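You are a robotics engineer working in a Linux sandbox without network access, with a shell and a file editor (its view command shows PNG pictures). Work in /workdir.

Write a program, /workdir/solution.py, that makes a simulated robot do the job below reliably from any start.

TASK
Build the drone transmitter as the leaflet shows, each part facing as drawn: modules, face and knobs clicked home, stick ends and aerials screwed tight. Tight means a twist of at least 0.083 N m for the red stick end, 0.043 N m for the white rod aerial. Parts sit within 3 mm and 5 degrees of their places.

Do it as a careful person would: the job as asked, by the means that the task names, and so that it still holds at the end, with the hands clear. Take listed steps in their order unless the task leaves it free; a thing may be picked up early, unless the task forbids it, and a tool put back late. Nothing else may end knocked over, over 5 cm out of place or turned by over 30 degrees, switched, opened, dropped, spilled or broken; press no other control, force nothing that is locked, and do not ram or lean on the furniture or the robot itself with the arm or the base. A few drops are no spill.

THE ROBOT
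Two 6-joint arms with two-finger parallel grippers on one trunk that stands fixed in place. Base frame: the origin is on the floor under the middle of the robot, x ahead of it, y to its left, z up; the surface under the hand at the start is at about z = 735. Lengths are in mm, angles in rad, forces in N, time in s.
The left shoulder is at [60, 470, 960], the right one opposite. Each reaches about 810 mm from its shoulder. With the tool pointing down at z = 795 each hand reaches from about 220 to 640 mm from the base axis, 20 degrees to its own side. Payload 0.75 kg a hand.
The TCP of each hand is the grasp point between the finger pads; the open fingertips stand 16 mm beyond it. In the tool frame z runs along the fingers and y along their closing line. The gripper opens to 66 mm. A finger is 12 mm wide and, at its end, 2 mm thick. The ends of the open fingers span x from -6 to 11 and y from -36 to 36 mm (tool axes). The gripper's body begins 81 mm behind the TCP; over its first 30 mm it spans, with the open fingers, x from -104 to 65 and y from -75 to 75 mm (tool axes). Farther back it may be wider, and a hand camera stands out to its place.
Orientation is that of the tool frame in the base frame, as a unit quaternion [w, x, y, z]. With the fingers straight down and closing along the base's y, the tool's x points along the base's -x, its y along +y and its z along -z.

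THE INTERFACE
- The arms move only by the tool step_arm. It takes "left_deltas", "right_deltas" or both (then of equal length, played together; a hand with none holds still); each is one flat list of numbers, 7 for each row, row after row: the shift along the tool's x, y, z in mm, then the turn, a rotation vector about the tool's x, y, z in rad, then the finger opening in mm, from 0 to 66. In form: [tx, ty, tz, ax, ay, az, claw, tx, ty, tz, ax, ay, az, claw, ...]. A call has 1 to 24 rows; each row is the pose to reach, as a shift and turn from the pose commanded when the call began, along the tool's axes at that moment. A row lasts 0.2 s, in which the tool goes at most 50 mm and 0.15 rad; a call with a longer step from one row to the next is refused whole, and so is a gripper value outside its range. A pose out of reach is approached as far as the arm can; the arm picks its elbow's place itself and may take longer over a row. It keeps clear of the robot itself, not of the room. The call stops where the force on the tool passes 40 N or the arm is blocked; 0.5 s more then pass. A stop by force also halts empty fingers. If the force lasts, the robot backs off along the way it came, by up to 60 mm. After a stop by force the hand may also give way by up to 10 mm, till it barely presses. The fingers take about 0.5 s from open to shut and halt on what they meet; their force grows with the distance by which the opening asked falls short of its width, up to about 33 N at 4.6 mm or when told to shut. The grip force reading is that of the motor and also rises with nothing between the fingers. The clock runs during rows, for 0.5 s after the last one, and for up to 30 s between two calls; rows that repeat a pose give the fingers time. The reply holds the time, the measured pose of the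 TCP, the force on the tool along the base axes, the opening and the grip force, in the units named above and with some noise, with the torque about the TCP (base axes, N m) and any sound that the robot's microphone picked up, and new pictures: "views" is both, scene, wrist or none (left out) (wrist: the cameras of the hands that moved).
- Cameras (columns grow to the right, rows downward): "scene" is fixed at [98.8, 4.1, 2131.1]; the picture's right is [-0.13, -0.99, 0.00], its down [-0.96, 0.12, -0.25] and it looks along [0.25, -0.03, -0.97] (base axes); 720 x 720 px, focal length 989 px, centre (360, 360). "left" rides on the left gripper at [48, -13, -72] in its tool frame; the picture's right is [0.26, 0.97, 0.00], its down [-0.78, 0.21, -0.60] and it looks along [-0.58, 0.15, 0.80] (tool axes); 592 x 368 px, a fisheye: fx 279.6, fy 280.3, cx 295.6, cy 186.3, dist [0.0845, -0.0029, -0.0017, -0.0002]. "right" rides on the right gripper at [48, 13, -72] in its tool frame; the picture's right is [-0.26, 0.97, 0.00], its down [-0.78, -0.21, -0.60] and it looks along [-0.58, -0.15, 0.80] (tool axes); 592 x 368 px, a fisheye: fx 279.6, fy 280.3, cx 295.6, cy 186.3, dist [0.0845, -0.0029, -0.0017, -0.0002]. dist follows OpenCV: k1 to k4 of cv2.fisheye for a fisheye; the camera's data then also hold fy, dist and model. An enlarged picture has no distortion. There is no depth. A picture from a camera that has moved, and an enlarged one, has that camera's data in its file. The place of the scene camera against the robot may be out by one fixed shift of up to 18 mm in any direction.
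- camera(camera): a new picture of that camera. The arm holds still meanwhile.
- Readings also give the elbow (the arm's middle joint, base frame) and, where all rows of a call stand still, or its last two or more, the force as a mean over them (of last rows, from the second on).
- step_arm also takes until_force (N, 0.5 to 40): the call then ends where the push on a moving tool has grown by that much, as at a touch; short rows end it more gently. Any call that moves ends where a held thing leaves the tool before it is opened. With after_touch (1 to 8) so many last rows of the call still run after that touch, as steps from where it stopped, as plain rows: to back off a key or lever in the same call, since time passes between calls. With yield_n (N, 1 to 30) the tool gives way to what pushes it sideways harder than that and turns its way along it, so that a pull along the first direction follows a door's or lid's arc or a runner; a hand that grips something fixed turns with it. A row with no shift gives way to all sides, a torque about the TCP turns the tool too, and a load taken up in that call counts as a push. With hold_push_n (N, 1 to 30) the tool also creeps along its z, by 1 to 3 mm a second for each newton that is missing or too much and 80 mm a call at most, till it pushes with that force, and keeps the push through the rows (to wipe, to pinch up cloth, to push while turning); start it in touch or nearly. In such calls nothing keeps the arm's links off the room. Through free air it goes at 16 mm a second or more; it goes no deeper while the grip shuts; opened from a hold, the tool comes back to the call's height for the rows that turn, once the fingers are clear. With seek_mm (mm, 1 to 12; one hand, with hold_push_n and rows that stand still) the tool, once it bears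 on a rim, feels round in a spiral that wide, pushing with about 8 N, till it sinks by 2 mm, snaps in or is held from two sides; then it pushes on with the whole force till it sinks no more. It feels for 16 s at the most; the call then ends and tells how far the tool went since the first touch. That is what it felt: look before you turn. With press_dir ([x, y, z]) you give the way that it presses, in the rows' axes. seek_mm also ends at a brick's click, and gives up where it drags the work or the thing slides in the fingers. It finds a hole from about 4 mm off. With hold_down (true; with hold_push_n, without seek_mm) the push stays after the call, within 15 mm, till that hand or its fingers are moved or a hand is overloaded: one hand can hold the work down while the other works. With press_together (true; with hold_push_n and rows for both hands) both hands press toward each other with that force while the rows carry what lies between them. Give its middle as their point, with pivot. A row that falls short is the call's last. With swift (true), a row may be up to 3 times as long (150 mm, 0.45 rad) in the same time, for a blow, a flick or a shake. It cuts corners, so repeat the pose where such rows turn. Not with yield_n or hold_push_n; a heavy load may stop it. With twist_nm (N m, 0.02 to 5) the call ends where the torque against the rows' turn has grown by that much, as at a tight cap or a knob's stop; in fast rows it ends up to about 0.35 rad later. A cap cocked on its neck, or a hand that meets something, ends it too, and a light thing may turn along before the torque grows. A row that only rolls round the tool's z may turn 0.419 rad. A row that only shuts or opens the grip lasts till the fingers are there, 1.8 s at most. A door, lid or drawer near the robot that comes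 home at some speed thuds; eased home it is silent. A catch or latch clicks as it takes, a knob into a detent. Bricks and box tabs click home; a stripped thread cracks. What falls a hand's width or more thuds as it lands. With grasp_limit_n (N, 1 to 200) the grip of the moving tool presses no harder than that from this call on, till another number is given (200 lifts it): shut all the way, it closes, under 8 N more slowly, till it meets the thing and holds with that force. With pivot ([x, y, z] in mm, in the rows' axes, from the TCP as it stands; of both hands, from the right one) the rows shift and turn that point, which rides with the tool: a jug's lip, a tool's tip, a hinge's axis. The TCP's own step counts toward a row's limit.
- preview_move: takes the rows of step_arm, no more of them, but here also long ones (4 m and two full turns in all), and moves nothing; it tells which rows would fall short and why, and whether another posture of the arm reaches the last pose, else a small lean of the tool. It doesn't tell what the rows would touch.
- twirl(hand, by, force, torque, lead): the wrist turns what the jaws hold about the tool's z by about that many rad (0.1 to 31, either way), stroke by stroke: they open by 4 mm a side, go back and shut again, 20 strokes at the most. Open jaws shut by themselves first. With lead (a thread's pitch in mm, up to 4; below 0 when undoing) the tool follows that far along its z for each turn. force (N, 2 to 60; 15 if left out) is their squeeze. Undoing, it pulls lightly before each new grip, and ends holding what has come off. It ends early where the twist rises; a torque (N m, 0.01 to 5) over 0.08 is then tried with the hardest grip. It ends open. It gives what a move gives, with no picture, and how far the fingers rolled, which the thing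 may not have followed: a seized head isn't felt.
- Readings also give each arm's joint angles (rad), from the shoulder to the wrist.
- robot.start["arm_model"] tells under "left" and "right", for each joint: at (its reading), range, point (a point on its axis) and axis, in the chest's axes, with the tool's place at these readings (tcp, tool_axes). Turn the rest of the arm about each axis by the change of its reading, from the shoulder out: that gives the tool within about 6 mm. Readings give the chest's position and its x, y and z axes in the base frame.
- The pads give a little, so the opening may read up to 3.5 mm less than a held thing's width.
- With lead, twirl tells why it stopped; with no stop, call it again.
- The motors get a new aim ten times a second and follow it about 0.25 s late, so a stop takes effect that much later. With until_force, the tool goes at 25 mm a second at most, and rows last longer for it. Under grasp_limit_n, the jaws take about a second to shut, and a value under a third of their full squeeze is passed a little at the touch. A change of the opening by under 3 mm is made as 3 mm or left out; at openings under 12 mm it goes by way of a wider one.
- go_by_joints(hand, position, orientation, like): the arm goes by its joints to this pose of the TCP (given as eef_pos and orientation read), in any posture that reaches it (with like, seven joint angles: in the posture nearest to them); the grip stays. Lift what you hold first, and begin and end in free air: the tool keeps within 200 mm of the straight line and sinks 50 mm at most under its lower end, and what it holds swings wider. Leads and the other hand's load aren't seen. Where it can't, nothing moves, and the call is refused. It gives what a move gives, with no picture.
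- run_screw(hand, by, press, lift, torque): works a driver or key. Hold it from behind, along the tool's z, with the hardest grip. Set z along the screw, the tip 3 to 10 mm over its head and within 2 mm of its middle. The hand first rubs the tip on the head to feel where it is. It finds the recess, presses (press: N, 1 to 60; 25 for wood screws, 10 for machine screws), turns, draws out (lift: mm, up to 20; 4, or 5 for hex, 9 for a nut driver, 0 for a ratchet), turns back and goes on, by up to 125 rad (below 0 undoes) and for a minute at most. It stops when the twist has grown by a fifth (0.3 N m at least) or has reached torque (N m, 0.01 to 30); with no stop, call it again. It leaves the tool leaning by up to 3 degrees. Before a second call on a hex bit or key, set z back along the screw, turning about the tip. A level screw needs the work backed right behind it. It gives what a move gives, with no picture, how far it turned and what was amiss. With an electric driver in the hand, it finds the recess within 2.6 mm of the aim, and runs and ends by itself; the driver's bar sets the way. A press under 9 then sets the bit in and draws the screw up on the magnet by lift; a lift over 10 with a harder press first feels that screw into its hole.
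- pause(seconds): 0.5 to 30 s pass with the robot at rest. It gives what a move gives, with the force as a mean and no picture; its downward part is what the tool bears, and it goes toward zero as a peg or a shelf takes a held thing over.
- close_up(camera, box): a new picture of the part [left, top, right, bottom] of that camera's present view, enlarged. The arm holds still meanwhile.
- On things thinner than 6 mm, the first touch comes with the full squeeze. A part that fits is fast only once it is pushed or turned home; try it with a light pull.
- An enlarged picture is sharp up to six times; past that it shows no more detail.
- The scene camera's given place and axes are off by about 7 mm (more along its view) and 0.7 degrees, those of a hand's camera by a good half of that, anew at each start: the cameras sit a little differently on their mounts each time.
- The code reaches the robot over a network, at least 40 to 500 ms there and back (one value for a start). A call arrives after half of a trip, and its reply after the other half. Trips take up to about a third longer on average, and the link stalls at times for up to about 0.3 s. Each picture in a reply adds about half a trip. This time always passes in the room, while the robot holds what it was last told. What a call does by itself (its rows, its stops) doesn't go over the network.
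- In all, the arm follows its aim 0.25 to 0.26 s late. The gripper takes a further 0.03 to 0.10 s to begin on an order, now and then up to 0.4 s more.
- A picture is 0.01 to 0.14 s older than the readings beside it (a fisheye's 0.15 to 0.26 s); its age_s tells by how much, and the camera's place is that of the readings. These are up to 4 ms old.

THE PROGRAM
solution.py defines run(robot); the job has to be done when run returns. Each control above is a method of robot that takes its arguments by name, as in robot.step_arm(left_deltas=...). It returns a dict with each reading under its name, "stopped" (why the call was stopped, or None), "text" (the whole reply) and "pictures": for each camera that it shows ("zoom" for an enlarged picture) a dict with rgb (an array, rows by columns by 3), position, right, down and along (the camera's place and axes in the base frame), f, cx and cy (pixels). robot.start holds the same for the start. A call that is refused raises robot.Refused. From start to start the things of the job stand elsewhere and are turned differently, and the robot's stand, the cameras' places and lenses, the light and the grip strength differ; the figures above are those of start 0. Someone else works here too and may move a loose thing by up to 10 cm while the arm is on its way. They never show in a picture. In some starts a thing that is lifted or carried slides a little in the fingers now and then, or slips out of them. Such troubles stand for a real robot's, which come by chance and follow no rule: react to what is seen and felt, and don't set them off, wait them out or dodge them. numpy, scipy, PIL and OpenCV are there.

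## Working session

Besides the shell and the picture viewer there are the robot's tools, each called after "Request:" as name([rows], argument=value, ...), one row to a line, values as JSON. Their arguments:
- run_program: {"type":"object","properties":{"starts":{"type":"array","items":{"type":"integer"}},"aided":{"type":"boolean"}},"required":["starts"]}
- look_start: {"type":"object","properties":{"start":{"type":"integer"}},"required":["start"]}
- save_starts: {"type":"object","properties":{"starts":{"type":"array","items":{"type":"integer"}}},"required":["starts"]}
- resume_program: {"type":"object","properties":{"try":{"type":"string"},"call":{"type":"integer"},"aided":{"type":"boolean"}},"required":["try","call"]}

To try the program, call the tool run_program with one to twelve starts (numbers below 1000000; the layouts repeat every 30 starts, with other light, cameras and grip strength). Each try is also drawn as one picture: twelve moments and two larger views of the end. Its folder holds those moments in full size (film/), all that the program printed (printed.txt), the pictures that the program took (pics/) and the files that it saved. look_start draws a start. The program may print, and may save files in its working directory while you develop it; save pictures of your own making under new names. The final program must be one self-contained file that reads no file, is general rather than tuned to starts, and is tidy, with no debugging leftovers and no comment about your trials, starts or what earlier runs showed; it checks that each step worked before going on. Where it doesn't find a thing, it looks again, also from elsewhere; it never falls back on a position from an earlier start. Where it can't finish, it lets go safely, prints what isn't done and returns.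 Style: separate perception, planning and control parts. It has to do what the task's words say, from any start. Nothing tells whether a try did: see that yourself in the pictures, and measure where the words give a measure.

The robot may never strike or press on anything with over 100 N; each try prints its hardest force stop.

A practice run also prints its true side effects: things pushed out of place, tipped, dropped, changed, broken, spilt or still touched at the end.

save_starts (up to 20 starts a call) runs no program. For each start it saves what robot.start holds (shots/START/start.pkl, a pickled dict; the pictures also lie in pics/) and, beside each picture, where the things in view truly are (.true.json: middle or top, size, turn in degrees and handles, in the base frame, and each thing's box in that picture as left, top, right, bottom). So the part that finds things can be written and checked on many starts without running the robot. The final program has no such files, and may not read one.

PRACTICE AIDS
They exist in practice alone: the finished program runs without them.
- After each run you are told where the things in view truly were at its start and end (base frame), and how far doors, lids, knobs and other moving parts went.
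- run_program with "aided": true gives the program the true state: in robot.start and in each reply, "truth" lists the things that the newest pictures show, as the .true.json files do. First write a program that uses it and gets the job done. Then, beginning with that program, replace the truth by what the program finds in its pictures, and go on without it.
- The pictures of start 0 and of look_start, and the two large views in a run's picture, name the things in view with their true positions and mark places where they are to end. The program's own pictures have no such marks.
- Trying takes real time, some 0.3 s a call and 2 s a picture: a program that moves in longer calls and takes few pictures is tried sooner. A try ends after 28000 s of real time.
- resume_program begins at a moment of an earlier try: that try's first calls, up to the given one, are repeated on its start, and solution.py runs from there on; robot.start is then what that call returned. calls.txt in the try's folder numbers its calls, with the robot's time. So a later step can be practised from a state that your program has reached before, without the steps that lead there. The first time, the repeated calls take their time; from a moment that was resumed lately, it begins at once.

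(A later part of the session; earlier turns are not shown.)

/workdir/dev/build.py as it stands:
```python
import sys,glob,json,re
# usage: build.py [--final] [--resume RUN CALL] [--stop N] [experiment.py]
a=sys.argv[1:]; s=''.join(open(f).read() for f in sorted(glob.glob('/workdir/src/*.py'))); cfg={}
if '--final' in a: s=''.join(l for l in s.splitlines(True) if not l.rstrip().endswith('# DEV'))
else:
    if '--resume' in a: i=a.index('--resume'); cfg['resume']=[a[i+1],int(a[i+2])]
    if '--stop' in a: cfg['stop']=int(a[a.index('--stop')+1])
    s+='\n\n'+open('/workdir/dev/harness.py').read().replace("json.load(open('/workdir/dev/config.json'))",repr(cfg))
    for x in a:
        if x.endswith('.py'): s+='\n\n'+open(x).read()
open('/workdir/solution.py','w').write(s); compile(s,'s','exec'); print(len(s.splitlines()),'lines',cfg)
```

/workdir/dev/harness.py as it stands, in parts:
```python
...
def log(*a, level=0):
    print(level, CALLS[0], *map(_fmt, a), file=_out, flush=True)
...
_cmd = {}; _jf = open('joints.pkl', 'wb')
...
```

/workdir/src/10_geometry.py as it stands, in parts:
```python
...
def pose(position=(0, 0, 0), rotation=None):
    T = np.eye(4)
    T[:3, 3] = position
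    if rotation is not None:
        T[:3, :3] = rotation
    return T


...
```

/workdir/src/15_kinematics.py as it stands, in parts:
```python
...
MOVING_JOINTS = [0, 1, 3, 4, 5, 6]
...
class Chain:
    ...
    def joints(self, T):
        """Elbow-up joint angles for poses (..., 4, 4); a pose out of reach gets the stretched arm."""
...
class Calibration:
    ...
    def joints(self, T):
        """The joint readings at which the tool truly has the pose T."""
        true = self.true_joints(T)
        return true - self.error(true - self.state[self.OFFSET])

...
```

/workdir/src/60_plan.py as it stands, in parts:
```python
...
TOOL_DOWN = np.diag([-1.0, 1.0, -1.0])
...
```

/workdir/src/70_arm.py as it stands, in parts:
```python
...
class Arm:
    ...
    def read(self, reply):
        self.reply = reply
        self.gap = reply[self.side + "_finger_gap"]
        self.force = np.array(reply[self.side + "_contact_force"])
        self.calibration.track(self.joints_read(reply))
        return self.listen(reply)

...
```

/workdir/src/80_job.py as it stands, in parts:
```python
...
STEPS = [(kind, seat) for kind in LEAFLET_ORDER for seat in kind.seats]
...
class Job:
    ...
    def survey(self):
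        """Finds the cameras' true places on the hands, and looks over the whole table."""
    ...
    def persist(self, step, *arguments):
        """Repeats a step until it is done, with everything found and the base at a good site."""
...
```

```bash
cd /workdir; cat dev/harness.py; cat dev/sum.py; cat src/45_scene.py src/60_plan.py
```

```text
import pickle, io, time, os, traceback, json
CONFIG = json.load(open('/workdir/dev/config.json'))
_out = open('log.txt', 'w'); _keep = open('keep.pkl', 'wb'); CALLS = [0]; _last = {}
_NAMES = {k.name: k for k in KINDS + LOADED_HOLDERS}
def _fmt(x):
    if isinstance(x, np.ndarray):
        if x.shape == (6,): return '[%.1f %.1f %.1f | %.1f %.1f %.1f]' % (*x[:3], *(x[3:] / DEG))
        return '[' + ' '.join('%.1f' % v for v in x.ravel()) + ']'
    if isinstance(x, tuple): return ' '.join(map(_fmt, x))
    if isinstance(x, float): return '%.2f' % x
    return str(x)
def log(*a, level=0):
    print(level, CALLS[0], *map(_fmt, a), file=_out, flush=True)
def keep(tag, view, what, prior, found, others):
    if CONFIG.get('keep', True):
        f32 = lambda m: dict(quads=m.quads.astype(np.float32), material=m.material.astype(np.uint8))
        what = what.name
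        pickle.dump(dict(tag=tag, call=_last['pic'], T=view.T, mat=view.usual_mat, hand=view.hand.quads.astype(np.float32), what=what,
                         prior=(prior.T, prior.cov), found=(found.T, found.cov, found.support),
                         seats=list(SEATS), things=[(t.kind.name, t.T) for t in _last['job'].scene.things]), _keep); _keep.flush()
class _P(pickle.Pickler):
    def persistent_id(self, o):
        if isinstance(o, Kind) and o is _NAMES.get(o.name): return o.name
        if isinstance(o, Proxy): return 'robot'
        if isinstance(o, type) and o.__name__ in globals() and o is globals()[o.__name__] and o.__module__ == Job.__module__: return 'class ' + o.__name__
class _U(pickle.Unpickler):
    def persistent_load(self, n): return _last['robot'] if n == 'robot' else globals()[n[6:]] if n.startswith('class ') else _NAMES[n]
def checkpoint(job):
    s = job.__dict__.pop('survey', None); _P(open('ck_%d.pkl' % CALLS[0], 'wb')).dump(job); log('CHECKPOINT', 't %.0f' % _last.get('t', 0), 'cpu %.0f' % time.process_time())
    if CONFIG.get('stop') and len(job.scene.fitted) >= CONFIG['stop']: raise Stuck('dev stop')
_cmd = {}; _jf = open('joints.pkl', 'wb')
def _joints(kw, r):
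    for w in _last['job'].workers:
        rows = kw.get(w.side + '_deltas')
        if rows:
            rows = np.reshape(rows, (-1, 7)); q = w.joints_read(r); C = _cmd.get(w.side, w.chain.forward(w.q))
            way = [w.chain.joints(C @ pose(x[:3], rot(x[3:6]))) for x in rows]
            _cmd[w.side] = w.chain.forward(q if r['stopped'] else way[-1])
            pickle.dump(dict(call=CALLS[0], side=w.side, before=w.chain.joints(C), way=np.array(way), q0=w.q, q=q, load=w.load and w.load.kind.name, stopped=r['stopped'],
                             lever=w.chain.load(q), force=r[w.side + '_contact_force'], by=[f.name for f in traceback.extract_stack()[-7:-2]]), _jf); _jf.flush()
class Proxy:
    def __init__(self, robot): self._r = robot; self.start = robot.start; self.Refused = robot.Refused
    def __getattr__(self, name):
        def call(**kw):
            r = getattr(self._r, name)(**kw); CALLS[0] += 1; _last['t'] = r.get('time_s', _last.get('t'))
            if name == 'step_arm': _joints(kw, r)
            if name == 'close_up': _last['pic'] = CALLS[0]
            else:
                extra = [l for l in r['text'].splitlines() if not l.startswith(('left', 'right', 'time_s', 'chest', 'stopped', 'stops so far'))]
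                if extra or r['stopped']: log('REPLY', name, r['stopped'], extra)
            return r
        return call
_Job = Job
SEATS = []; _join = Scene.join_to_base
def _j(self, thing, seat): SEATS.append((thing.kind.name, seat)); self.seats_dev = list(SEATS); _join(self, thing, seat)
Scene.join_to_base = _j
def _make(robot):
    if CONFIG.get('resume'):
        job = _U(open('/workdir/runs/%s/ck_%d.pkl' % tuple(CONFIG['resume']), 'rb')).load(); CALLS[0] = CONFIG['resume'][1]
    else: job = _Job(robot)
    _last['job'] = job; SEATS[:] = getattr(job.scene, 'seats_dev', [])
    return job
def run(robot):
    _last['robot'] = robot = Proxy(robot); job = _make(robot)
    try:
        (experiment if 'experiment' in globals() else main)(job)
    except Exception as e: log('EXC', traceback.format_exc()); print(repr(e))
    log('END', 't %.0f' % _last.get('t', 0), 'cpu %.0f' % time.process_time())
def main(job):
    if job.scene.things:
        job.survey = lambda: None
        if len(job.scene.fitted) > job.done:
            kind, seat = STEPS[job.done]
            if kind.thread: job.persist(job.fitter.tighten, kind, seat)
            job.done += 1
    try: job.build(); print('built')
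    except (Stuck, Setback) as e: log('STUCK', e); print('stuck', e)
    if not CONFIG.get('stop'): job.stand_clear()
import sys,re,glob,os
# one compact line per run: events
for run in sorted(glob.glob('/workdir/runs/%s_*'%sys.argv[1]),key=lambda p:int(p.split('start')[-1])):
    if len(sys.argv)>2 and run.split('start')[-1] not in sys.argv[2:]: continue
    ev=[]; n=0
    for l in open(run+'/log.txt'):
        w=l.split()
        if not w: continue
        if not w[0].isdigit():
            if 'Error' in l or 'Refused' in l: ev.append(l.strip()[:120])
            continue
        if w[0]!='0': continue
        c,t=w[1],' '.join(w[2:])
        if t.startswith('SETBACK'): ev.append(f'{c}:{t[8:].replace("the ","")}')
        elif t.startswith(('WIGGLE','AGAIN','push home','STUCK','EXC','gone')): ev.append(f'{c}:{t[:50]}')
        elif t.startswith('REPLY'):
            if 'stopped' in t: ev.append(f'{c}:STOP({re.sub(r".*hand.: ","",t).split(";")[0][:34]})') if 'torque grew' not in t and 'left the tool' not in t else None
            m=re.search(r"heard: ([^']*)",t)
            if m and m[1]!='snap': ev.append(f'{c}:<{m[1]}>')
        elif t.startswith('lacking') and '[]' not in t: ev.append(t)
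        elif t.startswith('mount False'): ev.append(t[:11])
        elif t.startswith('inspect'):
            n+=1; m=re.search(r'inspect (.*) support (\S+) (\S+) \[(.*) \| (.*)\]',t); d=[float(x) for x in (m[4]+' '+m[5]).split()]
            if max(map(abs,d[:2]))>1.5 or abs(d[2])>2.5 or max(map(abs,d[3:]))>2.5 or float(m[3])<.35: ev.append(f'{c}:insp {m[1]} s{m[3]} [{m[4]}|{m[5]}]')
        elif t.startswith('END'): ev.append(f'END {c} calls, {t[4:]}')
    print(os.path.basename(run),f'({n})','; '.join(ev))


# =============================================================================
# Perception: what lies where on the table
# =============================================================================

MAP_LOW, MAP_SIZE, MAT_CELL = np.array([100.0, -800.0]), np.array([900, 1600]), 5
LEAFLET_X = 660.0  # nothing is put down beyond this, where the leaflet stands
WORK_LOW, WORK_HIGH = np.array([190.0, -640.0]), np.array([800.0, 640.0])


def on_map(grid, points):
    """The values of a map of the table at points."""
    cells = np.clip((points[..., :2] - MAP_LOW) // MAT_CELL, 0, np.array(grid.shape) - 1).astype(int)
    return grid[cells[..., 0], cells[..., 1]]


def off_mat(view, pixels):
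    """Which pixels look past the near edge or the sides of the mat."""
    points = view.on_plane(pixels)
    return (points[:, 0] < LEAFLET_X) & ~on_map(view.mat_map, points)


def silhouette(view, quads, grow=0):
    """The pixels that quads, given in the camera's frame, cover."""
    mask = np.zeros(view.size[::-1], np.uint8)
    ahead = quads[quads[..., 2].max(1) > 5]
    for corners in np.clip(view.pixels(ahead) * 4, -1e5, 1e5).astype(np.int32):
        cv2.fillConvexPoly(mask, corners, 1, shift=2)
    return cv2.dilate(mask, np.ones((2 * grow + 1,) * 2, np.uint8)) > 0


@dataclass
class Blob:
    middle: np.ndarray  # where its middle lies if that is just above the table
    corners: np.ndarray
    area: float
    whole: bool  # clear of the fingers and of the picture's border


def find_blobs(view, known):
    """Patches that are neither mat, nor fingers, nor one of the known things."""
    hidden = silhouette(view, view.hand.quads, 6)
    hidden[:2] = hidden[-2:] = hidden[:, :2] = hidden[:, -2:] = True
    rest = ~view.mat & ~hidden
    rest[rest] = ~off_mat(view, np.argwhere(rest)[:, ::-1])
    for thing in known:
        local = view.local(apply(thing.T, thing.kind.hull))
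        if local[:, 2].min() > 10:
            cover = np.zeros(rest.shape, np.uint8)
            outer = cv2.convexHull(view.pixels(local).astype(np.int32))
            cv2.fillConvexPoly(cover, outer, 1)
            cv2.polylines(cover, [outer], True, 1, int(2 + 8 * view.f / local[:, 2].mean()))
            rest &= cover == 0
    rest = cv2.morphologyEx(rest.astype(np.uint8), cv2.MORPH_OPEN, np.ones((3, 3), np.uint8))
    rest = cv2.morphologyEx(rest, cv2.MORPH_CLOSE, np.ones((5, 5), np.uint8))
    count, labels, stats, middles = cv2.connectedComponentsWithStats(rest)
    cut = set(labels[cv2.dilate(hidden.astype(np.uint8), np.ones((5, 5), np.uint8)) > 0].tolist())
    blobs = []
    for label, middle in enumerate(view.on_plane(middles[1:], TABLE_Z + 10), 1):
        left, top, width, height, pixels = stats[label]
        local = view.local(middle)
        area = pixels * local[2] ** 3 / norm(local) / view.f ** 2
        near = norm(local) < 1.9 * (view.T[2, 3] - TABLE_Z)
        if near and 60 < area < 36000 and (middle[:2] > WORK_LOW).all() and (middle[:2] < WORK_HIGH).all():
            corners = np.array([(0, 0), (0, 1), (1, 0), (1, 1)]) * (width, height) + (left, top)
            blobs.append(Blob(middle, view.on_plane(corners, TABLE_Z + 10), area, label not in cut))
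    return blobs


class Scene:
    """The things found so far, the parts that have become one with the base, and where bare mat has been seen."""

    def __init__(self):
        self.things = []
        self.assembly, self.fitted = BASE, []
        self.cells = MAP_LOW + (np.indices(MAP_SIZE // MAT_CELL).transpose(1, 2, 0) + 0.5) * MAT_CELL
        self.bare, self.mat = np.zeros((2, *self.cells.shape[:2]), bool)

    def all_of(self, kind):
        return [thing for thing in self.things if thing.kind is kind]

    def besides(self, *things):
        return [thing for thing in self.things if thing not in things]

    @property
    def base(self):
        return self.all_of(self.assembly)[0]

    def lacking(self):
        """The kinds of which fewer have been found than there are."""
        return [kind for kind in (self.assembly, HOLDER, *LEAFLET_ORDER)
                if len(self.all_of(kind)) + self.fitted.count(kind) < max(len(kind.seats), 1)]

    def rack(self):
        """The holder and the aerials that stand on it."""
        holders = self.all_of(HOLDER)
        return holders + [aerial for aerial in self.all_of(AERIAL) for holder in holders
                          if aerial.upright and norm((aerial.middle - holder.middle)[:2]) < 35]

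    def expected(self, point, any_way):
        """The kinds that may turn up at a point: those that are lacking, and those that may have been moved there.

        Unless they may lie any way, the aerials that are not known to be elsewhere stand on the holder.
        """
        near = [thing.kind for thing in self.things if thing.kind.radius < 60 and thing.kind is not AERIAL
                and norm((thing.middle - point)[:2]) < 125]
        kinds = list(dict.fromkeys(self.lacking() + near))
        pinned = 2 - self.fitted.count(AERIAL) - sum(aerial not in self.rack() for aerial in self.all_of(AERIAL))
        if any_way:
            return kinds + LOADED_HOLDERS[1:pinned + 1] * (HOLDER in kinds)
        return [LOADED_HOLDERS[pinned] if kind is HOLDER else kind for kind in kinds if kind is not AERIAL]

    def add(self, thing):
        """Takes in a thing; if its kind is complete, it stands for the nearest one of them."""
        if thing.kind in LOADED_HOLDERS:
            aerials = [Thing(AERIAL, thing.T @ seat) for seat in HOLDER_SEATS[:LOADED_HOLDERS.index(thing.kind)]]
            self.things = self.besides(*self.rack()) + [Thing(HOLDER, thing.T)] + aerials
        elif thing.kind in self.lacking():
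            self.things.append(thing)
        else:
            min(self.all_of(thing.kind), key=lambda other: norm(other.middle - thing.middle)).T = thing.T

    def forget(self, thing):
        """Drops a thing that is no longer where it was; the holder and its aerials go together."""
        self.things = self.besides(*self.rack()) if thing in self.rack() else self.besides(thing)

    def join_to_base(self, thing, seat):
        base = self.base
        base.kind = self.assembly = replace(base.kind, mesh=join(base.kind.mesh, thing.kind.mesh.moved(seat)))
        self.things.remove(thing)
        self.fitted.append(thing.kind)

    def around(self, point, reach, without=None):
        """The shapes of the things near a point."""
        return [thing.mesh for thing in self.things
                if thing is not without and norm((thing.middle - point)[:2]) < reach + thing.kind.radius]

    def note_mat(self, view):
        local = view.local(np.dstack([self.cells, np.full(self.bare.shape, TABLE_Z)]))
        pixels = view.pixels(local)
        seen = view.inside(pixels, 2) & (norm(local) < 2 * (view.T[2, 3] - TABLE_Z)) & (local[..., 2] > 0)
        mat = cv2.erode((view.mat & ~silhouette(view, view.hand.quads, 6)).astype(np.uint8), np.ones((3, 3), np.uint8))
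        self.bare |= seen & (sample(mat, pixels) > 0)
        bare = cv2.morphologyEx(self.bare.astype(np.uint8), cv2.MORPH_OPEN, np.ones((3, 3), np.uint8))
        count, labels, stats, _ = cv2.connectedComponentsWithStats(bare)
        if count > 1:
            largest = (labels == 1 + stats[1:, cv2.CC_STAT_AREA].argmax()).astype(np.uint8)
            self.mat[:] = cv2.erode(cv2.fillConvexPoly(largest, cv2.convexHull(cv2.findNonZero(largest)), 1), None)

    def room(self, things):
        """A map of the distance to the nearest of some things or to the edge of the mat."""
        free = (self.mat & (self.cells[..., 0] < LEAFLET_X)).astype(np.uint8)
        for thing in things:
            cells = (apply(thing.T, thing.kind.hull)[:, :2] - MAP_LOW) // MAT_CELL
            cv2.fillConvexPoly(free, cv2.convexHull(cells[:, ::-1].astype(np.int32)), 0)
        return cv2.distanceTransform(free, cv2.DIST_L2, 5) * MAT_CELL


# =============================================================================
# Planning: room for the hand, postures, ways
# =============================================================================

TOOL_DOWN = np.diag([-1.0, 1.0, -1.0])
LONGEST_SPAN = 599.0
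JOINT_MARGIN = np.array([0.1, 0.035, 0.1, 0.1, 0.1, 0.15])
MOST_LEAN = 55 * DEG
CARRY_HEIGHT = 66.0
STAND_X, STAND_HEIGHT = 165.0, 125.0  # how far ahead and how high above the table the robot's stand reaches
FINGER_ROOM = ((7, 2.5, 0.2), (4, 2.5, 0.8), (2, 2, 3.0), (0.4, 0.4, np.inf))
BODY_ROOM = ((36, 16, 0.3), (28, 11, 1.5), (21, 6, np.inf))


def hand_points():
    """Points all over the shut hand and its track as it comes in, and the side to which each moves as it opens."""
    body = join(box(30, 75, -170, -81, "finger"), box(14, 25, -150, -62, "finger").at(52),
                box(52, 30, -111, -83, "finger").at(-52), box(61, 30, -230, -111, "finger").at(-61),
                box(40, 45, -230, -170, "finger")).surface(30)
    fine, coarse = FINGERS[1].surface(4), FINGERS[1].surface(12)
    track = [(x, 0, z) for x in (-1, 3, 8) for z in range(-40, 16, 10)]
    finger = np.r_[fine[fine[:, 2] > 4], coarse[coarse[:, 2] <= 4], track]
    return np.r_[finger, finger * (1, -1, 1), body], np.repeat([1, -1, 0], [len(finger), len(finger), len(body)])


HAND_POINTS, HAND_SIDES = hand_points()


def hand_at(tools, openings):
    """The hand's points for poses (n, 4, 4) of the tool and openings of the fingers."""
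    points = HAND_POINTS + np.multiply.outer(np.outer(openings, HAND_SIDES) / 2, EY)
    return points @ tools[:, :3, :3].transpose(0, 2, 1) + tools[:, None, :3, 3]


class Terrain:
    """The height of some things and of the robot's stand around a cloud of points."""

    def __init__(self, things, points, cell=1.0):
        flat = points[..., :2].reshape(-1, 2)
        low, high = flat.min(0) - 40, flat.max(0) + 40
        self.cell = max((high - low).max() / 400, cell)
        self.cells = tuple(np.moveaxis(((points[..., :2] - low) / self.cell).astype(int), -1, 0))
        self.above = points[..., 2] - TABLE_Z
        self.heights = np.zeros(((high - low) / self.cell).astype(int) + 1, np.float32)
        self.heights[:max(int((STAND_X - low[0]) / self.cell), 0)] = STAND_HEIGHT
        meshes = [thing.mesh for thing in things if (np.abs(2 * thing.middle[:2] - low - high) < high - low + 230).all()]
        quads = np.concatenate([mesh.quads[mesh.normals[:, 2] > 0.01] for mesh in meshes] + [np.zeros((0, 4, 3))])
        tops = quads[..., 2].max(1) - TABLE_Z
        corners = np.round(8 * ((quads[..., :2] - low) / self.cell - 0.5))[..., ::-1].astype(np.int32)
        for k in np.argsort(tops):
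            cv2.fillConvexPoly(self.heights, np.ascontiguousarray(corners[k]), float(tops[k]), shift=3)

    def under(self, margin):
        """The greatest height within a margin beside each point."""
        size = 2 * round(margin / self.cell) + 1
        return cv2.dilate(self.heights, cv2.getStructuringElement(cv2.MORPH_ELLIPSE, (size, size)))[self.cells]

    def cost(self, steps):
        """For each row of points, the sum of the costs of the steps (margin beside, margin above, cost) that it breaks."""
        total = 0.0
        for beside, above, cost in steps:
            heights = self.under(beside)
            total = total + np.where(((heights > 0) & (self.above < heights + above)).any(-1), cost, 0)
        return total


def crowding(points, things, gripped=None):
    """A cost for each row of hand's points: inf where it hits something, 0 with ample room."""
    if len(points) == 0:
        return np.zeros(0)
    body = np.resize(HAND_SIDES == 0, points.shape[1])
    return (Terrain([thing for thing in things if thing is not gripped], points[:, ~body]).cost(FINGER_ROOM)
            + Terrain(things, points[:, body], 4.0).cost(BODY_ROOM))


def lean_of(tools):
    return np.arccos(np.clip(-tools[..., 2, 2], -1, 1))


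def strain(arm, tools):
    """How awkward the arm's posture is at true poses (..., 4, 4) of its tool; inf out of reach."""
    q = arm.calibration.true_joints(tools)
    chain = arm.chain
    span = np.sqrt(chain.upper ** 2 + chain.fore ** 2 + 2 * chain.upper * chain.fore * np.cos(q[..., 2] - chain.crook))
    allowed = ((q > chain.low + JOINT_MARGIN) & (q < chain.high - JOINT_MARGIN)).all(-1) & (span < LONGEST_SPAN) & (span > 200)
    allowed &= (np.abs(q[..., 3]) < 1.5) & (q[..., 4] > 0.3)
    cost = (np.maximum(span - 540, 0) / 35) ** 2 + (np.maximum(280 - span, 0) / 60) ** 2
    cost += (np.maximum(0.75 - q[..., 4], 0) / 0.25) ** 2
    cost += (np.maximum(q[..., 1] - chain.high[1] + 0.15, 0) / 0.08) ** 2
    for failed in arm.failures:
        alike = (tools[..., :3, :3] * failed[:3, :3]).sum((-1, -2)) > 1 + 2 * np.cos(25 * DEG)
        cost += 2.5 * (alike & (norm(tools[..., :3, 3] - failed[:3, 3]) < 25))
    return np.where(allowed, cost + 0.3 * q[..., 3] ** 2 + (q[..., 5] / 2.8) ** 4, np.inf)


def viewpoint(arm, target, distance, facing=None):
    """A pose of the tool from which its camera sees a point from above, clear of the fingers, or None.

    facing is the level direction from the camera's side of the hand to the fingers, if it matters.
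    """
    outward = np.arctan2(*(target - arm.chain.shoulder)[1::-1])
    yaws = outward + np.arange(-150, 151, 30) * DEG if facing is None else facing + np.arange(-20, 21, 20) * DEG
    sight = unit([-0.26, -0.07 * np.sign(arm.mount[1, 3]), 0.96])
    tools, costs = [], []
    for yaw, lean in itertools.product(yaws, np.arange(-10, 51, 5) * DEG):
        R = rot(heading(outward - np.pi / 2) * lean) @ rot(EZ * yaw) @ TOOL_DOWN
        tools.append(pose(target - R @ (distance * sight + arm.mount[:3, 3]), R))
        costs.append((np.arccos(-(R @ sight)[2]) / (25 * DEG)) ** 2 + 0.3 * norm(rotvec(R @ arm.tool[:3, :3].T)))
    costs = costs + strain(arm, np.array(tools))
    return tools[np.argmin(costs)] if np.isfinite(costs.min()) else None


def backed(tool, height):
    """The tool drawn back along its fingers until it is so much higher."""
    moved = tool.copy()
    moved[..., :3, 3] += tool[..., :3, 2] * height / tool[..., 2:3, 2]
    return moved


def route(arm, goal, things):
    """Poses from the tool to a goal: straight up, across above everything on the way, straight down."""
    first, last = arm.calibration.true_joints(np.array([arm.tool, goal]))
    count = 2 + int(max(norm(goal[:3, 3] - arm.tool[:3, 3]) / 30, np.abs(last - first).max() / 0.2))
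    tools = np.array([arm.calibration.true_tool(q) for q in np.linspace(first, last, count)])
    points = hand_at(tools, np.full(count, max(arm.gap, arm.opening)))
    if arm.load:
        points = np.concatenate([points, [apply(T @ arm.grasp, arm.load.kind.skin) for T in tools]], 1)
    floor = np.maximum(Terrain(things, points, 5.0).under(28) + 16, CARRY_HEIGHT)
    lifts = np.maximum((TABLE_Z + floor - points[..., 2]).max(1), 0)
    lifts = np.max([np.roll(np.pad(lifts, 2), k)[2:-2] for k in range(-2, 3)], 0)
    return [shifted(T, EZ * lift) for T, lift in zip(tools, lifts)] + [goal]
```

```bash
cd /workdir; cat > dev/exp_abs.py <<'EOF'
def experiment(job):
    for w in job.workers:
        T = pose(w.chain.shoulder + (300, 0, 60), TOOL_DOWN)
        q = w.chain.joints(T); like = np.zeros(7); like[MOVING_JOINTS] = q * w.chain.signs
        x, y, z, ww = Rotation.from_matrix(T[:3, :3]).as_quat()
        r = w.robot.go_by_joints(hand=w.side, position=T[:3, 3].tolist(), orientation=[ww, x, y, z], like=like.tolist())
        log('gbj', r['text'])
        w.read(r); _cmd[w.side] = T; w.aim = q.copy()
        log('lead', 1000 * (q - w.q)[None])
    job.survey()
    for kind, seat in STEPS[:2]:
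        job.persist(job.fit_part, kind, seat); job.done += 1
EOF
python3 dev/build.py dev/exp_abs.py; cat src/62_grasps.py
```

```text
2588 lines {}


# =============================================================================
# Planning: how to take a part, and where to put it
# =============================================================================

RELEASE_ROOM = 7.0  # how much wider than a part the fingers open to let go of it


@dataclass
class Holds:
    """Ways to grip one thing: the tool in the thing's frame, widths, openings on the way there, and costs."""
    tools: np.ndarray
    widths: np.ndarray
    openings: np.ndarray
    costs: np.ndarray

    def __getitem__(self, index):
        return Holds(self.tools[index], self.widths[index], self.openings[index], self.costs[index])


@dataclass
class Move:
    """An arm is to take a thing with a hold and leave it at a pose."""
    cost: float
    arm: object
    thing: Thing
    hold: Holds
    goal: np.ndarray


def ways_to_take(arm, thing, things, most_lean=None, skews=(0.0,)):
    """The holds with which an arm can take a thing where it lies, the best first.

    With most_lean they are exact ones that lean no more; a skew turns the hand off the gripped faces.
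    """
    tools, widths, costs = thing.kind.holds
    placed = thing.T @ tools
    keep = (np.abs(placed[:, 2, 1]) < 0.13) & (lean_of(placed) < MOST_LEAN)
    if most_lean is not None:
        keep &= (lean_of(tools) < most_lean + 0.01) & (costs < ROUGH)
    index, skew, room = (x.ravel() for x in np.meshgrid(np.flatnonzero(keep), skews, (15, 8)))
    placed, widths = placed[index], widths[index]
    pinches = placed[:, :3, :3] @ PINCH + placed[:, :3, 3]
    placed[:, :3, :3] = about(2, skew) @ placed[:, :3, :3]
    placed[:, :3, 3] = pinches - placed[:, :3, :3] @ PINCH
    openings = np.minimum((widths + 12 * np.abs(np.sin(skew))) / np.cos(skew) + room, FULL_GAP)
    costs = costs[index] + 1.5 * (room < 10) + (lean_of(placed) / (35 * DEG)) ** 2 + 12 * np.abs(skew)

    costs += np.maximum(strain(arm, placed), strain(arm, backed(placed, 70)))
    if np.isfinite(costs).any():
        points = hand_at(placed, openings)
        own = Terrain([thing], points[:, HAND_SIDES != 0])
        lifts = np.maximum((own.under(0) + 1 - own.above).max(1), TABLE_Z + 1.5 - points[..., 2].min(1))
        costs[lifts > 3.5] = np.inf
        placed[:, 2, 3] += np.maximum(lifts, 0)
        costs += crowding(hand_at(placed, openings), things, thing)
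    return Holds(inverse(thing.T) @ placed, widths, openings, costs)[np.argsort(costs)[:np.isfinite(costs).sum()]]


def leaving_costs(arm, tools, widths, things):
    """The cost of letting go of a part at poses (n, 4, 4) of the tool."""
    costs = strain(arm, tools)
    rounded = np.c_[np.round(tools[:, :3].reshape(-1, 12), 1), widths] + 0.0
    reached = np.flatnonzero(np.isfinite(costs))
    _, first, same = np.unique(rounded[reached], axis=0, return_index=True, return_inverse=True)
    points = hand_at(tools[reached[first]], np.minimum(widths[reached[first]] + RELEASE_ROOM, FULL_GAP))
    costs[reached] += crowding(points, things)[same.ravel()]
    return costs


def plan_fitting(arm, thing, seat, scene):
    """The best move that takes a thing straight to a seat of the base, or None. Its goal is in the base's frame."""
    kind = thing.kind
    holds = ways_to_take(arm, thing, scene.things, 0 if kind.twist else 46 * DEG)
    if not thing.upright or len(holds.costs) == 0:
        return None
    placed = (scene.base.T @ seat @ kind.turns)[None] @ holds.tools[:, None]
    costs = leaving_costs(arm, placed.reshape(-1, 4, 4), np.repeat(holds.widths, len(kind.turns)), scene.besides(thing))
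    costs = costs.reshape(placed.shape[:2]) + (holds.costs + (lean_of(holds.tools) / (14 * DEG)) ** 2)[:, None]
    hold, turn = np.unravel_index(costs.argmin(), costs.shape)
    return Move(costs.min(), arm, thing, holds[hold], seat @ kind.turns[turn]) if np.isfinite(costs.min()) else None


def any_ways_to_take(arm, thing, things):
    holds = ways_to_take(arm, thing, things)
    if len(holds.costs) and holds.costs[0] < 4:
        return holds
    return ways_to_take(arm, thing, things, skews=np.arange(-30, 31, 15) * DEG)


def free_spots(scene, thing, things, shoulder):
    """Places with room for a thing, and what they cost the arm at a shoulder that has to take it from there."""
    spots, room = scene.cells[::4, ::4].reshape(-1, 2), scene.room(things)[::4, ::4].ravel() - thing.kind.radius
    distance = norm(spots - shoulder[:2])
    costs = np.minimum((np.maximum(distance - 520, 0) / 35) ** 2, 6 + distance / 200)
    costs += (np.maximum(330 - distance, 0) / 50) ** 2 + (22 / np.maximum(room, 1)) ** 2
    costs += norm(spots - thing.middle[:2]) / 400
    return spots[room > 12], costs[room > 12]


def clear_of_table(resting, tools, widths, least):
    """Which holds of a resting thing have level fingers and a hand that stays so high above the table."""
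    tools = resting @ tools
    clear = (np.abs(tools[:, 2, 1]) < 0.13) & (lean_of(tools) < MOST_LEAN)
    clear[clear] = hand_at(tools[clear], widths[clear])[..., 2].min(1) > TABLE_Z + least
    return clear


def best_holds_at(arm, goals, tools, openings, costs, things):
    """For each goal of a thing, which hold suits an arm best there, and its cost."""
    placed = goals[:, None] @ tools
    costs = costs + np.maximum(strain(arm, placed), strain(arm, backed(placed, 70)))
    rows, best = np.arange(len(goals)), costs.argmin(1)
    return best, costs[rows, best] + crowding(hand_at(placed[rows, best], openings[best]), things)


def righting_costs(arm, kind, resting, goals, things):
    """What it will cost an arm to stand a thing up that is left at each of these goals."""
    if resting[2, 2] > 0.5:
        return 0.0
    tools, widths, _ = kind.holds
    both = clear_of_table(resting, tools, widths, -2) & clear_of_table(kind.resting(EZ, np.eye(3)), tools, widths, 1)
    if not both.any():
        return 25.0
    return 9 + np.minimum(best_holds_at(arm, goals, tools[both], widths[both] + 15, 0, things)[1], 9)


def plan_ferry(arms, fitter, thing, scene, keep_free=()):
    """The best move that brings a thing nearer to standing upright within easy reach of the fitting arm."""
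    kind, moves = thing.kind, []
    others = scene.besides(thing)
    spots, spot_costs = free_spots(scene, thing, others + list(keep_free), fitter.chain.shoulder)
    for arm in arms:
        holds = any_ways_to_take(arm, thing, scene.things)
        beyond = np.maximum(norm(spots - arm.chain.shoulder[:2]) - 600, 0)
        chosen = np.argsort(spot_costs + (beyond / 60) ** 2)
        chosen = np.r_[chosen[:16], chosen[16:160:9]]
        for rest, _ in kind.rests:
            resting = kind.resting(np.zeros(3), rest)
            usable = holds[np.flatnonzero(clear_of_table(resting, holds.tools, holds.widths, 1))[:24]]
            if len(usable.costs) == 0 or len(chosen) == 0:
                continue
            goals = np.array([flat_pose(*spot, 0, k * np.pi / 6) @ resting for spot in spots[chosen] for k in range(12)])
            turning = 1 - ((goals[:, None] @ usable.tools)[..., :3, 0] * (thing.T @ usable.tools)[:, :3, 0]).sum(-1)
            best, costs = best_holds_at(arm, goals, usable.tools, usable.openings, usable.costs + 0.3 * turning, others)
            costs += np.repeat(spot_costs[chosen], 12) + righting_costs(fitter, kind, resting, goals, others)
            moves.append(Move(costs.min(), arm, thing, usable[best[costs.argmin()]], goals[costs.argmin()]))
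    return min((move for move in moves if np.isfinite(move.cost)), key=lambda move: move.cost, default=None)


def plan_step_nearer(arms, fitter, thing, scene, keep_free=()):
    """A ferrying of a thing or, if it cannot be taken, of a loose neighbour that is in the way; None if there is neither."""
    def can_be_taken(things):
        return any(len(any_ways_to_take(arm, thing, things).costs) for arm in arms)

    if can_be_taken(scene.things):
        return plan_ferry(arms, fitter, thing, scene, keep_free)
    for other in sorted(scene.things, key=lambda other: norm(other.middle - thing.middle))[1:5]:
        if other.kind in LEAFLET_ORDER and can_be_taken(scene.besides(other)):
            return plan_ferry(arms, fitter, other, scene, [*keep_free, other])
    return None


def plan_put_down(arm, scene):
    """A pose on the table for the arm's load, near to where it was taken from."""
    kind, others = arm.load.kind, scene.besides(arm.load)
    up = max((rest[2] for rest, _ in kind.rests), key=lambda up: up @ arm.taken_from[2, :3])
    rotation = arm.taken_from[:3, :3] @ rot(turn_between(up, arm.taken_from[2, :3]))
    resting, before = kind.resting(np.zeros(3), rotation), Thing(kind, arm.taken_from)
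    spots = free_spots(scene, before, others, arm.chain.shoulder)[0]
    spots = np.r_[spots, before.middle[None, :2]] if len(spots) == 0 or before.on_table else spots
    spots = spots[np.argsort(norm(spots - before.middle[:2]))[:120:3]]
    goals = np.array([flat_pose(*spot, 0, turn) @ resting for spot in spots for turn in (0, -0.5, 0.5)])
    costs = leaving_costs(arm, goals @ inverse(arm.grasp), np.full(len(goals), arm.held_gap), others)
    return goals[np.argmin(costs + np.arange(len(goals)) / 30)]


BASE_CORNERS = np.array([(-85, -70, 0), (85, -70, 0), (85, 70, 0), (51, 91, 0), (-51, 91, 0), (-85, 70, 0)])
SEAT_POINTS = np.array([seat[:3, 3] for kind in LEAFLET_ORDER for seat in kind.seats])


def slide(start, goals, fraction):
    """Poses on the way along the table from a start to goals (..., 4, 4)."""
    turns = wrap(np.arctan2(goals[..., 1, 0], goals[..., 0, 0]) - yaw_of(start))
    between = goals.copy()
    between[..., :3, :3] = about(2, yaw_of(start) + fraction * turns)
    between[..., :3, 3] = start[:3, 3] + fraction * (goals[..., :3, 3] - start[:3, 3])
    return between


def gaps_to_base(sites, thing):
    """The distance of a thing from the base's outline at each of many sites."""
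    kind = thing.kind
    points = apply(thing.T, kind.hull[::1 + len(kind.hull) // 24])[:, :2] if kind.radius > 35 else thing.middle[None, :2]
    local = (points - sites[:, None, :2, 3]) @ sites[:, :2, :2]
    body, lugs = (norm(np.maximum(np.abs(local - middle) - half, 0)).min(1)
                  for middle, half in (((0, 0), (63, 48)), ((0, 40), (29, 29))))
    return np.minimum(body, lugs) - 22 - (0 if kind.radius > 35 else kind.radius)


def site_costs(sites, scene, shoulder):
    """How badly the base stands at each site for the fitting arm."""
    seats, corners = (points @ sites[:, :3, :3].transpose(0, 2, 1) + sites[:, None, :3, 3]
                      for points in (SEAT_POINTS, BASE_CORNERS))
    distances = norm(seats[..., :2] - shoulder[:2])
    costs = np.maximum(distances.max(1) - 525, 0) / 7 + np.maximum(distances.max(1) - 570, 0) / 2
    costs += np.maximum(290 - distances.min(1), 0) / 10 + np.maximum(sites[:, 1, 3] + 170, 0) / 40
    return costs + 50 * (on_map(scene.room([]), corners) < 10).any(1)


def plan_slide(arms, fitter, scene, fixed):
    """A slide of the base to a better site or None, and the things other than the fixed ones that have to make way."""
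    base = scene.base
    others = scene.besides(base)
    sites = np.array([base.T] + [flat_pose(x, y, TABLE_Z, yaw_of(base.T) + k * 15 * DEG)
                                 for x in range(300, 560, 15) for y in range(-360, 30, 15) for k in range(-4, 5)])
    costs = site_costs(sites, scene, fitter.chain.shoulder)
    way = [slide(base.T, sites, fraction) for fraction in np.linspace(0.1, 1, 8)]
    blocks = []
    for thing in others:
        gaps = np.array([gaps_to_base(step, thing) for step in way])
        present = gaps_to_base(sites[:1], thing)[0]
        blocks.append((gaps.min(0) < min(10, present - 2)) | (gaps[-1] < min(16, present - 2)))
        costs[blocks[-1]] += np.inf if thing in fixed else 1.2 + thing.kind.radius / 40
        costs += np.maximum(45 - gaps[-1], 0) / 12 * (thing.kind is AERIAL)
    costs[1:] += 2 + norm(sites[1:, :3, 3] - base.T[:3, 3]) / 150 + 0.7 * norm(sites[1:, :3, 0] - base.T[:3, 0])
    best, made_way = Move(costs[0], None, base, None, base.T), []
    for arm in arms:
        holds = ways_to_take(arm, base, [base])[:40]
        hopeful = np.flatnonzero(costs < best.cost)
        at_goal = 0.4 * (holds.costs + strain(arm, sites[hopeful, None] @ holds.tools)).min(1, initial=np.inf)
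        order = np.argsort(costs[hopeful] + at_goal)[:60]
        for k, least in zip(hopeful[order], (costs[hopeful] + at_goal)[order]):
            if least >= best.cost:
                break
            blockers = [thing for thing, block in zip(others, blocks) if block[k]]
            tools = np.array([base.T] + [step[k] for step in way[1::2]])[:, None] @ holds.tools
            points = np.concatenate([hand_at(step, holds.openings) for step in tools], 1)
            totals = costs[k] + 0.4 * (holds.costs + strain(arm, tools).max(0))
            totals += crowding(points, scene.besides(base, *blockers))
            if totals.min() < best.cost:
                best, made_way = Move(totals.min(), arm, base, holds[totals.argmin()], sites[k]), blockers
    return best if best.arm else None, made_way


def plan_site(arms, fitter, scene):
    """The next move toward a better site for the base: its slide, or a clearing of its way. None if it stands well."""
    fixed = scene.rack()
    while True:
        move, blockers = plan_slide(arms, fitter, scene, fixed)
        if not blockers:
            return move
        log('site', move.arm.side, move.goal[:2, 3], 'cost %.1f' % move.cost, [thing.kind.name for thing in blockers])  # DEV
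        largest = max(blockers, key=lambda thing: thing.kind.radius)
        track = [Thing(BASE, slide(scene.base.T, move.goal, fraction)) for fraction in np.linspace(0, 1, 6)]
        move = plan_step_nearer(arms, fitter, largest, scene, track)
        if move:
            return move
        fixed.append(largest)


def clearance(thing, tool, opening):
    """How far above its gripping pose the tool has to stay for the fingertips to clear a thing, with some to spare."""
    tips = Terrain([thing], hand_at(tool[None], [opening])[0, HAND_POINTS[:, 2] > FINGERTIP - 1])
    return max((tips.under(12) - tips.above).max(), 0) + 6


def squared(grasp, hold):
    """A thing's pose in the tool's frame once the shutting fingers have centred it and turned it to their faces."""
    closing = grasp[:3, :3] @ hold[:3, 1]
    R = rot(turn_between(closing, EY)) @ grasp[:3, :3]
    spot = apply(hold, PINCH)
    return pose(apply(grasp, spot) * (1, 0, 1) - R @ spot, R)


def in_fingers(tool, grasp, kind, slack):
    """The estimate for a held thing, which may have slid along the pads and turned between them."""
    T = tool @ grasp
    estimate = within(T, [slack, 0.3, slack], [0.012, 0.02 * slack, 0.012], tool)
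    lever = carried(apply(tool, PINCH), T[:3, 3])
    spin = np.eye(6)
    spin[3:, 3:] -= np.outer(T[:3, 2], T[:3, 2]) * (not kind.period)
    return Estimate(T, spin @ lever @ estimate.cov @ lever.T @ spin + 1e-9 * np.eye(6))


def laid_flat(T, like):
    """A pose at the place and yaw of one and at the height and tilt of another."""
    turn = rotvec(T @ inverse(like))[2]
    return pose((*T[:2, 3], like[2, 3]), rot(EZ * turn) @ like[:3, :3])
```

Request:
run_program(starts=[6,13,14,15])

```text
start 6: the program ran to its end; ended at 344 s after 298 calls; force stops 0; side effects: none; picture: runs/033_start6/film.png
truly, at the start (base frame, mm): grey transmitter base middle [472.0, -120.0, 749.0], turned 80.0 degrees; green transmitter board middle [502.0, 53.0, 743.0], turned 91.0 degrees; teal transmitter battery middle [331.0, -90.0, 747.0], turned -139.0 degrees; control stick unit middle [600.0, 277.0, 762.0], turned 43.0 degrees; orange toggle switch unit middle [452.0, 347.0, 761.0], turned 21.0 degrees; silver vibration motor middle [285.0, 46.0, 748.0], turned 14.0 degrees; control stick unit middle [335.0, -14.0, 762.0], turned 175.0 degrees; orange toggle switch unit middle [565.0, 4.0, 761.0], turned 101.0 degrees; silver vibration motor middle [581.0, 82.0, 748.0], turned -115.0 degrees; blue display module middle [456.0, 149.0, 744.0], turned 54.0 degrees; silver radio module middle [399.0, 240.0, 744.0], turned 146.0 degrees; cream transmitter face middle [551.0, -457.0, 751.0], turned 95.0 degrees; red stick end middle [437.0, 70.0, 741.0], turned -124.0 degrees; yellow-topped knob middle [642.0, -106.0, 742.0], turned 68.0 degrees; white rod aerial middle [373.0, -333.0, 793.0], turned -125.0 degrees; red stick end middle [338.0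, 41.0, 741.0], turned -78.0 degrees
truly, at the end (base frame, mm): grey transmitter base middle [436.0, -198.0, 749.0], turned 125.0 degrees; green transmitter board middle [434.0, -200.0, 749.0], turned 125.0 degrees; teal transmitter battery middle [484.0, -165.0, 753.0], turned 125.0 degrees; control stick unit middle [600.0, 277.0, 762.0], turned 43.0 degrees; orange toggle switch unit middle [452.0, 347.0, 761.0], turned 21.0 degrees; silver vibration motor middle [285.0, 46.0, 748.0], turned 14.0 degrees; control stick unit middle [335.0, -14.0, 762.0], turned 175.0 degrees; orange toggle switch unit middle [565.0, 4.0, 761.0], turned 101.0 degrees; silver vibration motor middle [581.0, 82.0, 748.0], turned -115.0 degrees; blue display module middle [456.0, 149.0, 744.0], turned 54.0 degrees; silver radio module middle [399.0, 240.0, 744.0], turned 146.0 degrees; cream transmitter face middle [551.0, -457.0, 751.0], turned 95.0 degrees; red stick end middle [437.0, 70.0, 741.0], turned -124.0 degrees; yellow-topped knob middle [642.0, -106.0, 742.0], turned 68.0 degrees; white rod aerial middle [373.0, -333.0, 793.0], turned -125.0 degrees; red stick end middle [338.0, 41.0, 741.0], turned -78.0 degrees

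start 13: the program ran to its end; ended at 372 s after 322 calls; force stops 0; side effects: none; picture: runs/033_start13/film.png
truly, at the start (base frame, mm): grey transmitter base middle [467.0, -116.0, 749.0], turned -94.0 degrees; green transmitter board middle [283.0, -139.0, 743.0], turned 67.0 degrees; teal transmitter battery middle [476.0, 206.0, 747.0], turned 36.0 degrees; control stick unit middle [415.0, 78.0, 762.0], turned -13.0 degrees; orange toggle switch unit middle [343.0, -13.0, 761.0], turned -5.0 degrees; silver vibration motor middle [548.0, 62.0, 748.0], turned -177.0 degrees; control stick unit middle [296.0, 93.0, 762.0], turned -172.0 degrees; orange toggle switch unit middle [303.0, -19.0, 761.0], turned 149.0 degrees; silver vibration motor middle [315.0, 193.0, 748.0], turned 152.0 degrees; blue display module middle [628.0, -55.0, 744.0], turned -162.0 degrees; silver radio module middle [477.0, 94.0, 744.0], turned 16.0 degrees; cream transmitter face middle [534.0, -374.0, 751.0], turned -179.0 degrees; red stick end middle [246.0, -69.0, 741.0], turned 105.0 degrees; yellow-topped knob middle [467.0, -254.0, 742.0], turned -31.0 degrees; white rod aerial middle [391.0, -453.0, 793.0], turned -95.0 degrees; red stick end middle [339.0, -231.0, 741.0], turned -106.0 degrees
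truly, at the end (base frame, mm): grey transmitter base middle [409.0, -200.0, 749.0], turned -110.0 degrees; green transmitter board middle [412.0, -201.0, 749.0], turned -110.0 degrees; teal transmitter battery middle [355.0, -181.0, 753.0], turned -110.0 degrees; control stick unit middle [415.0, 78.0, 762.0], turned -13.0 degrees; orange toggle switch unit middle [343.0, -13.0, 761.0], turned -5.0 degrees; silver vibration motor middle [548.0, 62.0, 748.0], turned -177.0 degrees; control stick unit middle [296.0, 93.0, 762.0], turned -172.0 degrees; orange toggle switch unit middle [303.0, -19.0, 761.0], turned 149.0 degrees; silver vibration motor middle [315.0, 193.0, 748.0], turned 152.0 degrees; blue display module middle [628.0, -55.0, 744.0], turned -162.0 degrees; silver radio module middle [477.0, 94.0, 744.0], turned 16.0 degrees; cream transmitter face middle [534.0, -374.0, 751.0], turned -179.0 degrees; red stick end middle [246.0, -69.0, 741.0], turned 105.0 degrees; yellow-topped knob middle [377.0, -357.0, 742.0], turned 0.0 degrees; white rod aerial middle [391.0, -453.0, 793.0], turned -95.0 degrees; red stick end middle [358.0, -635.0, 741.0], turned 90.0 degrees

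start 14: the program ran to its end; ended at 362 s after 348 calls; force stops 0; side effects: none; picture: runs/033_start14/film.png
truly, at the start (base frame, mm): grey transmitter base middle [479.0, -85.0, 749.0], turned -108.0 degrees; green transmitter board middle [378.0, 205.0, 743.0], turned -86.0 degrees; teal transmitter battery middle [690.0, 206.0, 747.0], turned -34.0 degrees; control stick unit middle [389.0, 308.0, 762.0], turned -20.0 degrees; orange toggle switch unit middle [371.0, 90.0, 761.0], turned -179.0 degrees; silver vibration motor middle [322.0, 116.0, 748.0], turned -82.0 degrees; control stick unit middle [637.0, -111.0, 762.0], turned -113.0 degrees; orange toggle switch unit middle [672.0, 147.0, 761.0], turned -54.0 degrees; silver vibration motor middle [374.0, -370.0, 748.0], turned -119.0 degrees; blue display module middle [529.0, 206.0, 744.0], turned -90.0 degrees; silver radio module middle [451.0, 232.0, 744.0], turned -64.0 degrees; cream transmitter face middle [590.0, -450.0, 751.0], turned 136.0 degrees; red stick end middle [342.0, -37.0, 741.0], turned 81.0 degrees; yellow-topped knob middle [391.0, -308.0, 742.0], turned 157.0 degrees; white rod aerial middle [361.0, -496.0, 793.0], turned -107.0 degrees; red stick end middle [343.0, -155.0, 741.0], turned 104.0 degrees
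truly, at the end (base frame, mm): grey transmitter base middle [400.0, -184.0, 749.0], turned -108.0 degrees; green transmitter board middle [403.0, -184.0, 749.0], turned -108.0 degrees; teal transmitter battery middle [345.0, -166.0, 753.0], turned -108.0 degrees; control stick unit middle [389.0, 308.0, 762.0], turned -20.0 degrees; orange toggle switch unit middle [371.0, 90.0, 761.0], turned -179.0 degrees; silver vibration motor middle [322.0, 116.0, 748.0], turned -82.0 degrees; control stick unit middle [637.0, -111.0, 762.0], turned -113.0 degrees; orange toggle switch unit middle [672.0, 147.0, 761.0], turned -54.0 degrees; silver vibration motor middle [374.0, -370.0, 748.0], turned -119.0 degrees; blue display module middle [529.0, 206.0, 744.0], turned -90.0 degrees; silver radio module middle [451.0, 232.0, 744.0], turned -64.0 degrees; cream transmitter face middle [590.0, -450.0, 751.0], turned 136.0 degrees; red stick end middle [342.0, -37.0, 741.0], turned 81.0 degrees; yellow-topped knob middle [391.0, -308.0, 742.0], turned 157.0 degrees; white rod aerial middle [361.0, -496.0, 793.0], turned -107.0 degrees; red stick end middle [318.0, -298.0, 744.0], turned 87.0 degrees

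start 15: the program ran to its end; ended at 414 s after 381 calls; force stops 0; side effects: none; picture: runs/033_start15/film.png
truly, at the start (base frame, mm): grey transmitter base middle [463.0, 49.0, 749.0], turned -86.0 degrees; green transmitter board middle [293.0, -17.0, 743.0], turned -39.0 degrees; teal transmitter battery middle [314.0, 166.0, 747.0], turned -169.0 degrees; control stick unit middle [443.0, 225.0, 762.0], turned -31.0 degrees; orange toggle switch unit middle [545.0, 362.0, 761.0], turned 15.0 degrees; silver vibration motor middle [306.0, 428.0, 748.0], turned -64.0 degrees; control stick unit middle [526.0, 209.0, 762.0], turned 14.0 degrees; orange toggle switch unit middle [298.0, 95.0, 761.0], turned 151.0 degrees; silver vibration motor middle [301.0, 388.0, 748.0], turned 171.0 degrees; blue display module middle [338.0, 312.0, 744.0], turned -44.0 degrees; silver radio module middle [585.0, 267.0, 744.0], turned 161.0 degrees; cream transmitter face middle [481.0, -163.0, 751.0], turned 7.0 degrees; red stick end middle [284.0, -147.0, 741.0], turned -107.0 degrees; yellow-topped knob middle [267.0, -270.0, 742.0], turned -164.0 degrees; white rod aerial middle [406.0, -282.0, 793.0], turned -86.0 degrees; red stick end middle [618.0, -48.0, 741.0], turned -11.0 degrees
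truly, at the end (base frame, mm): grey transmitter base middle [385.0, -138.0, 749.0], turned -128.0 degrees; green transmitter board middle [388.0, -140.0, 749.0], turned -128.0 degrees; teal transmitter battery middle [339.0, -103.0, 753.0], turned -128.0 degrees; control stick unit middle [443.0, 225.0, 762.0], turned -31.0 degrees; orange toggle switch unit middle [545.0, 362.0, 761.0], turned 15.0 degrees; silver vibration motor middle [306.0, 428.0, 748.0], turned -64.0 degrees; control stick unit middle [526.0, 209.0, 762.0], turned 14.0 degrees; orange toggle switch unit middle [298.0, 95.0, 761.0], turned 151.0 degrees; silver vibration motor middle [301.0, 388.0, 748.0], turned 171.0 degrees; blue display module middle [338.0, 312.0, 744.0], turned -44.0 degrees; silver radio module middle [585.0, 267.0, 744.0], turned 161.0 degrees; cream transmitter face middle [518.0, -457.0, 751.0], turned 0.0 degrees; red stick end middle [279.0, -219.0, 741.0], turned -60.0 degrees; yellow-topped knob middle [267.0, -270.0, 742.0], turned -164.0 degrees; white rod aerial middle [406.0, -282.0, 793.0], turned -86.0 degrees; yellow-topped knob middle [499.0, -236.0, 742.0], turned 135.0 degrees
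```

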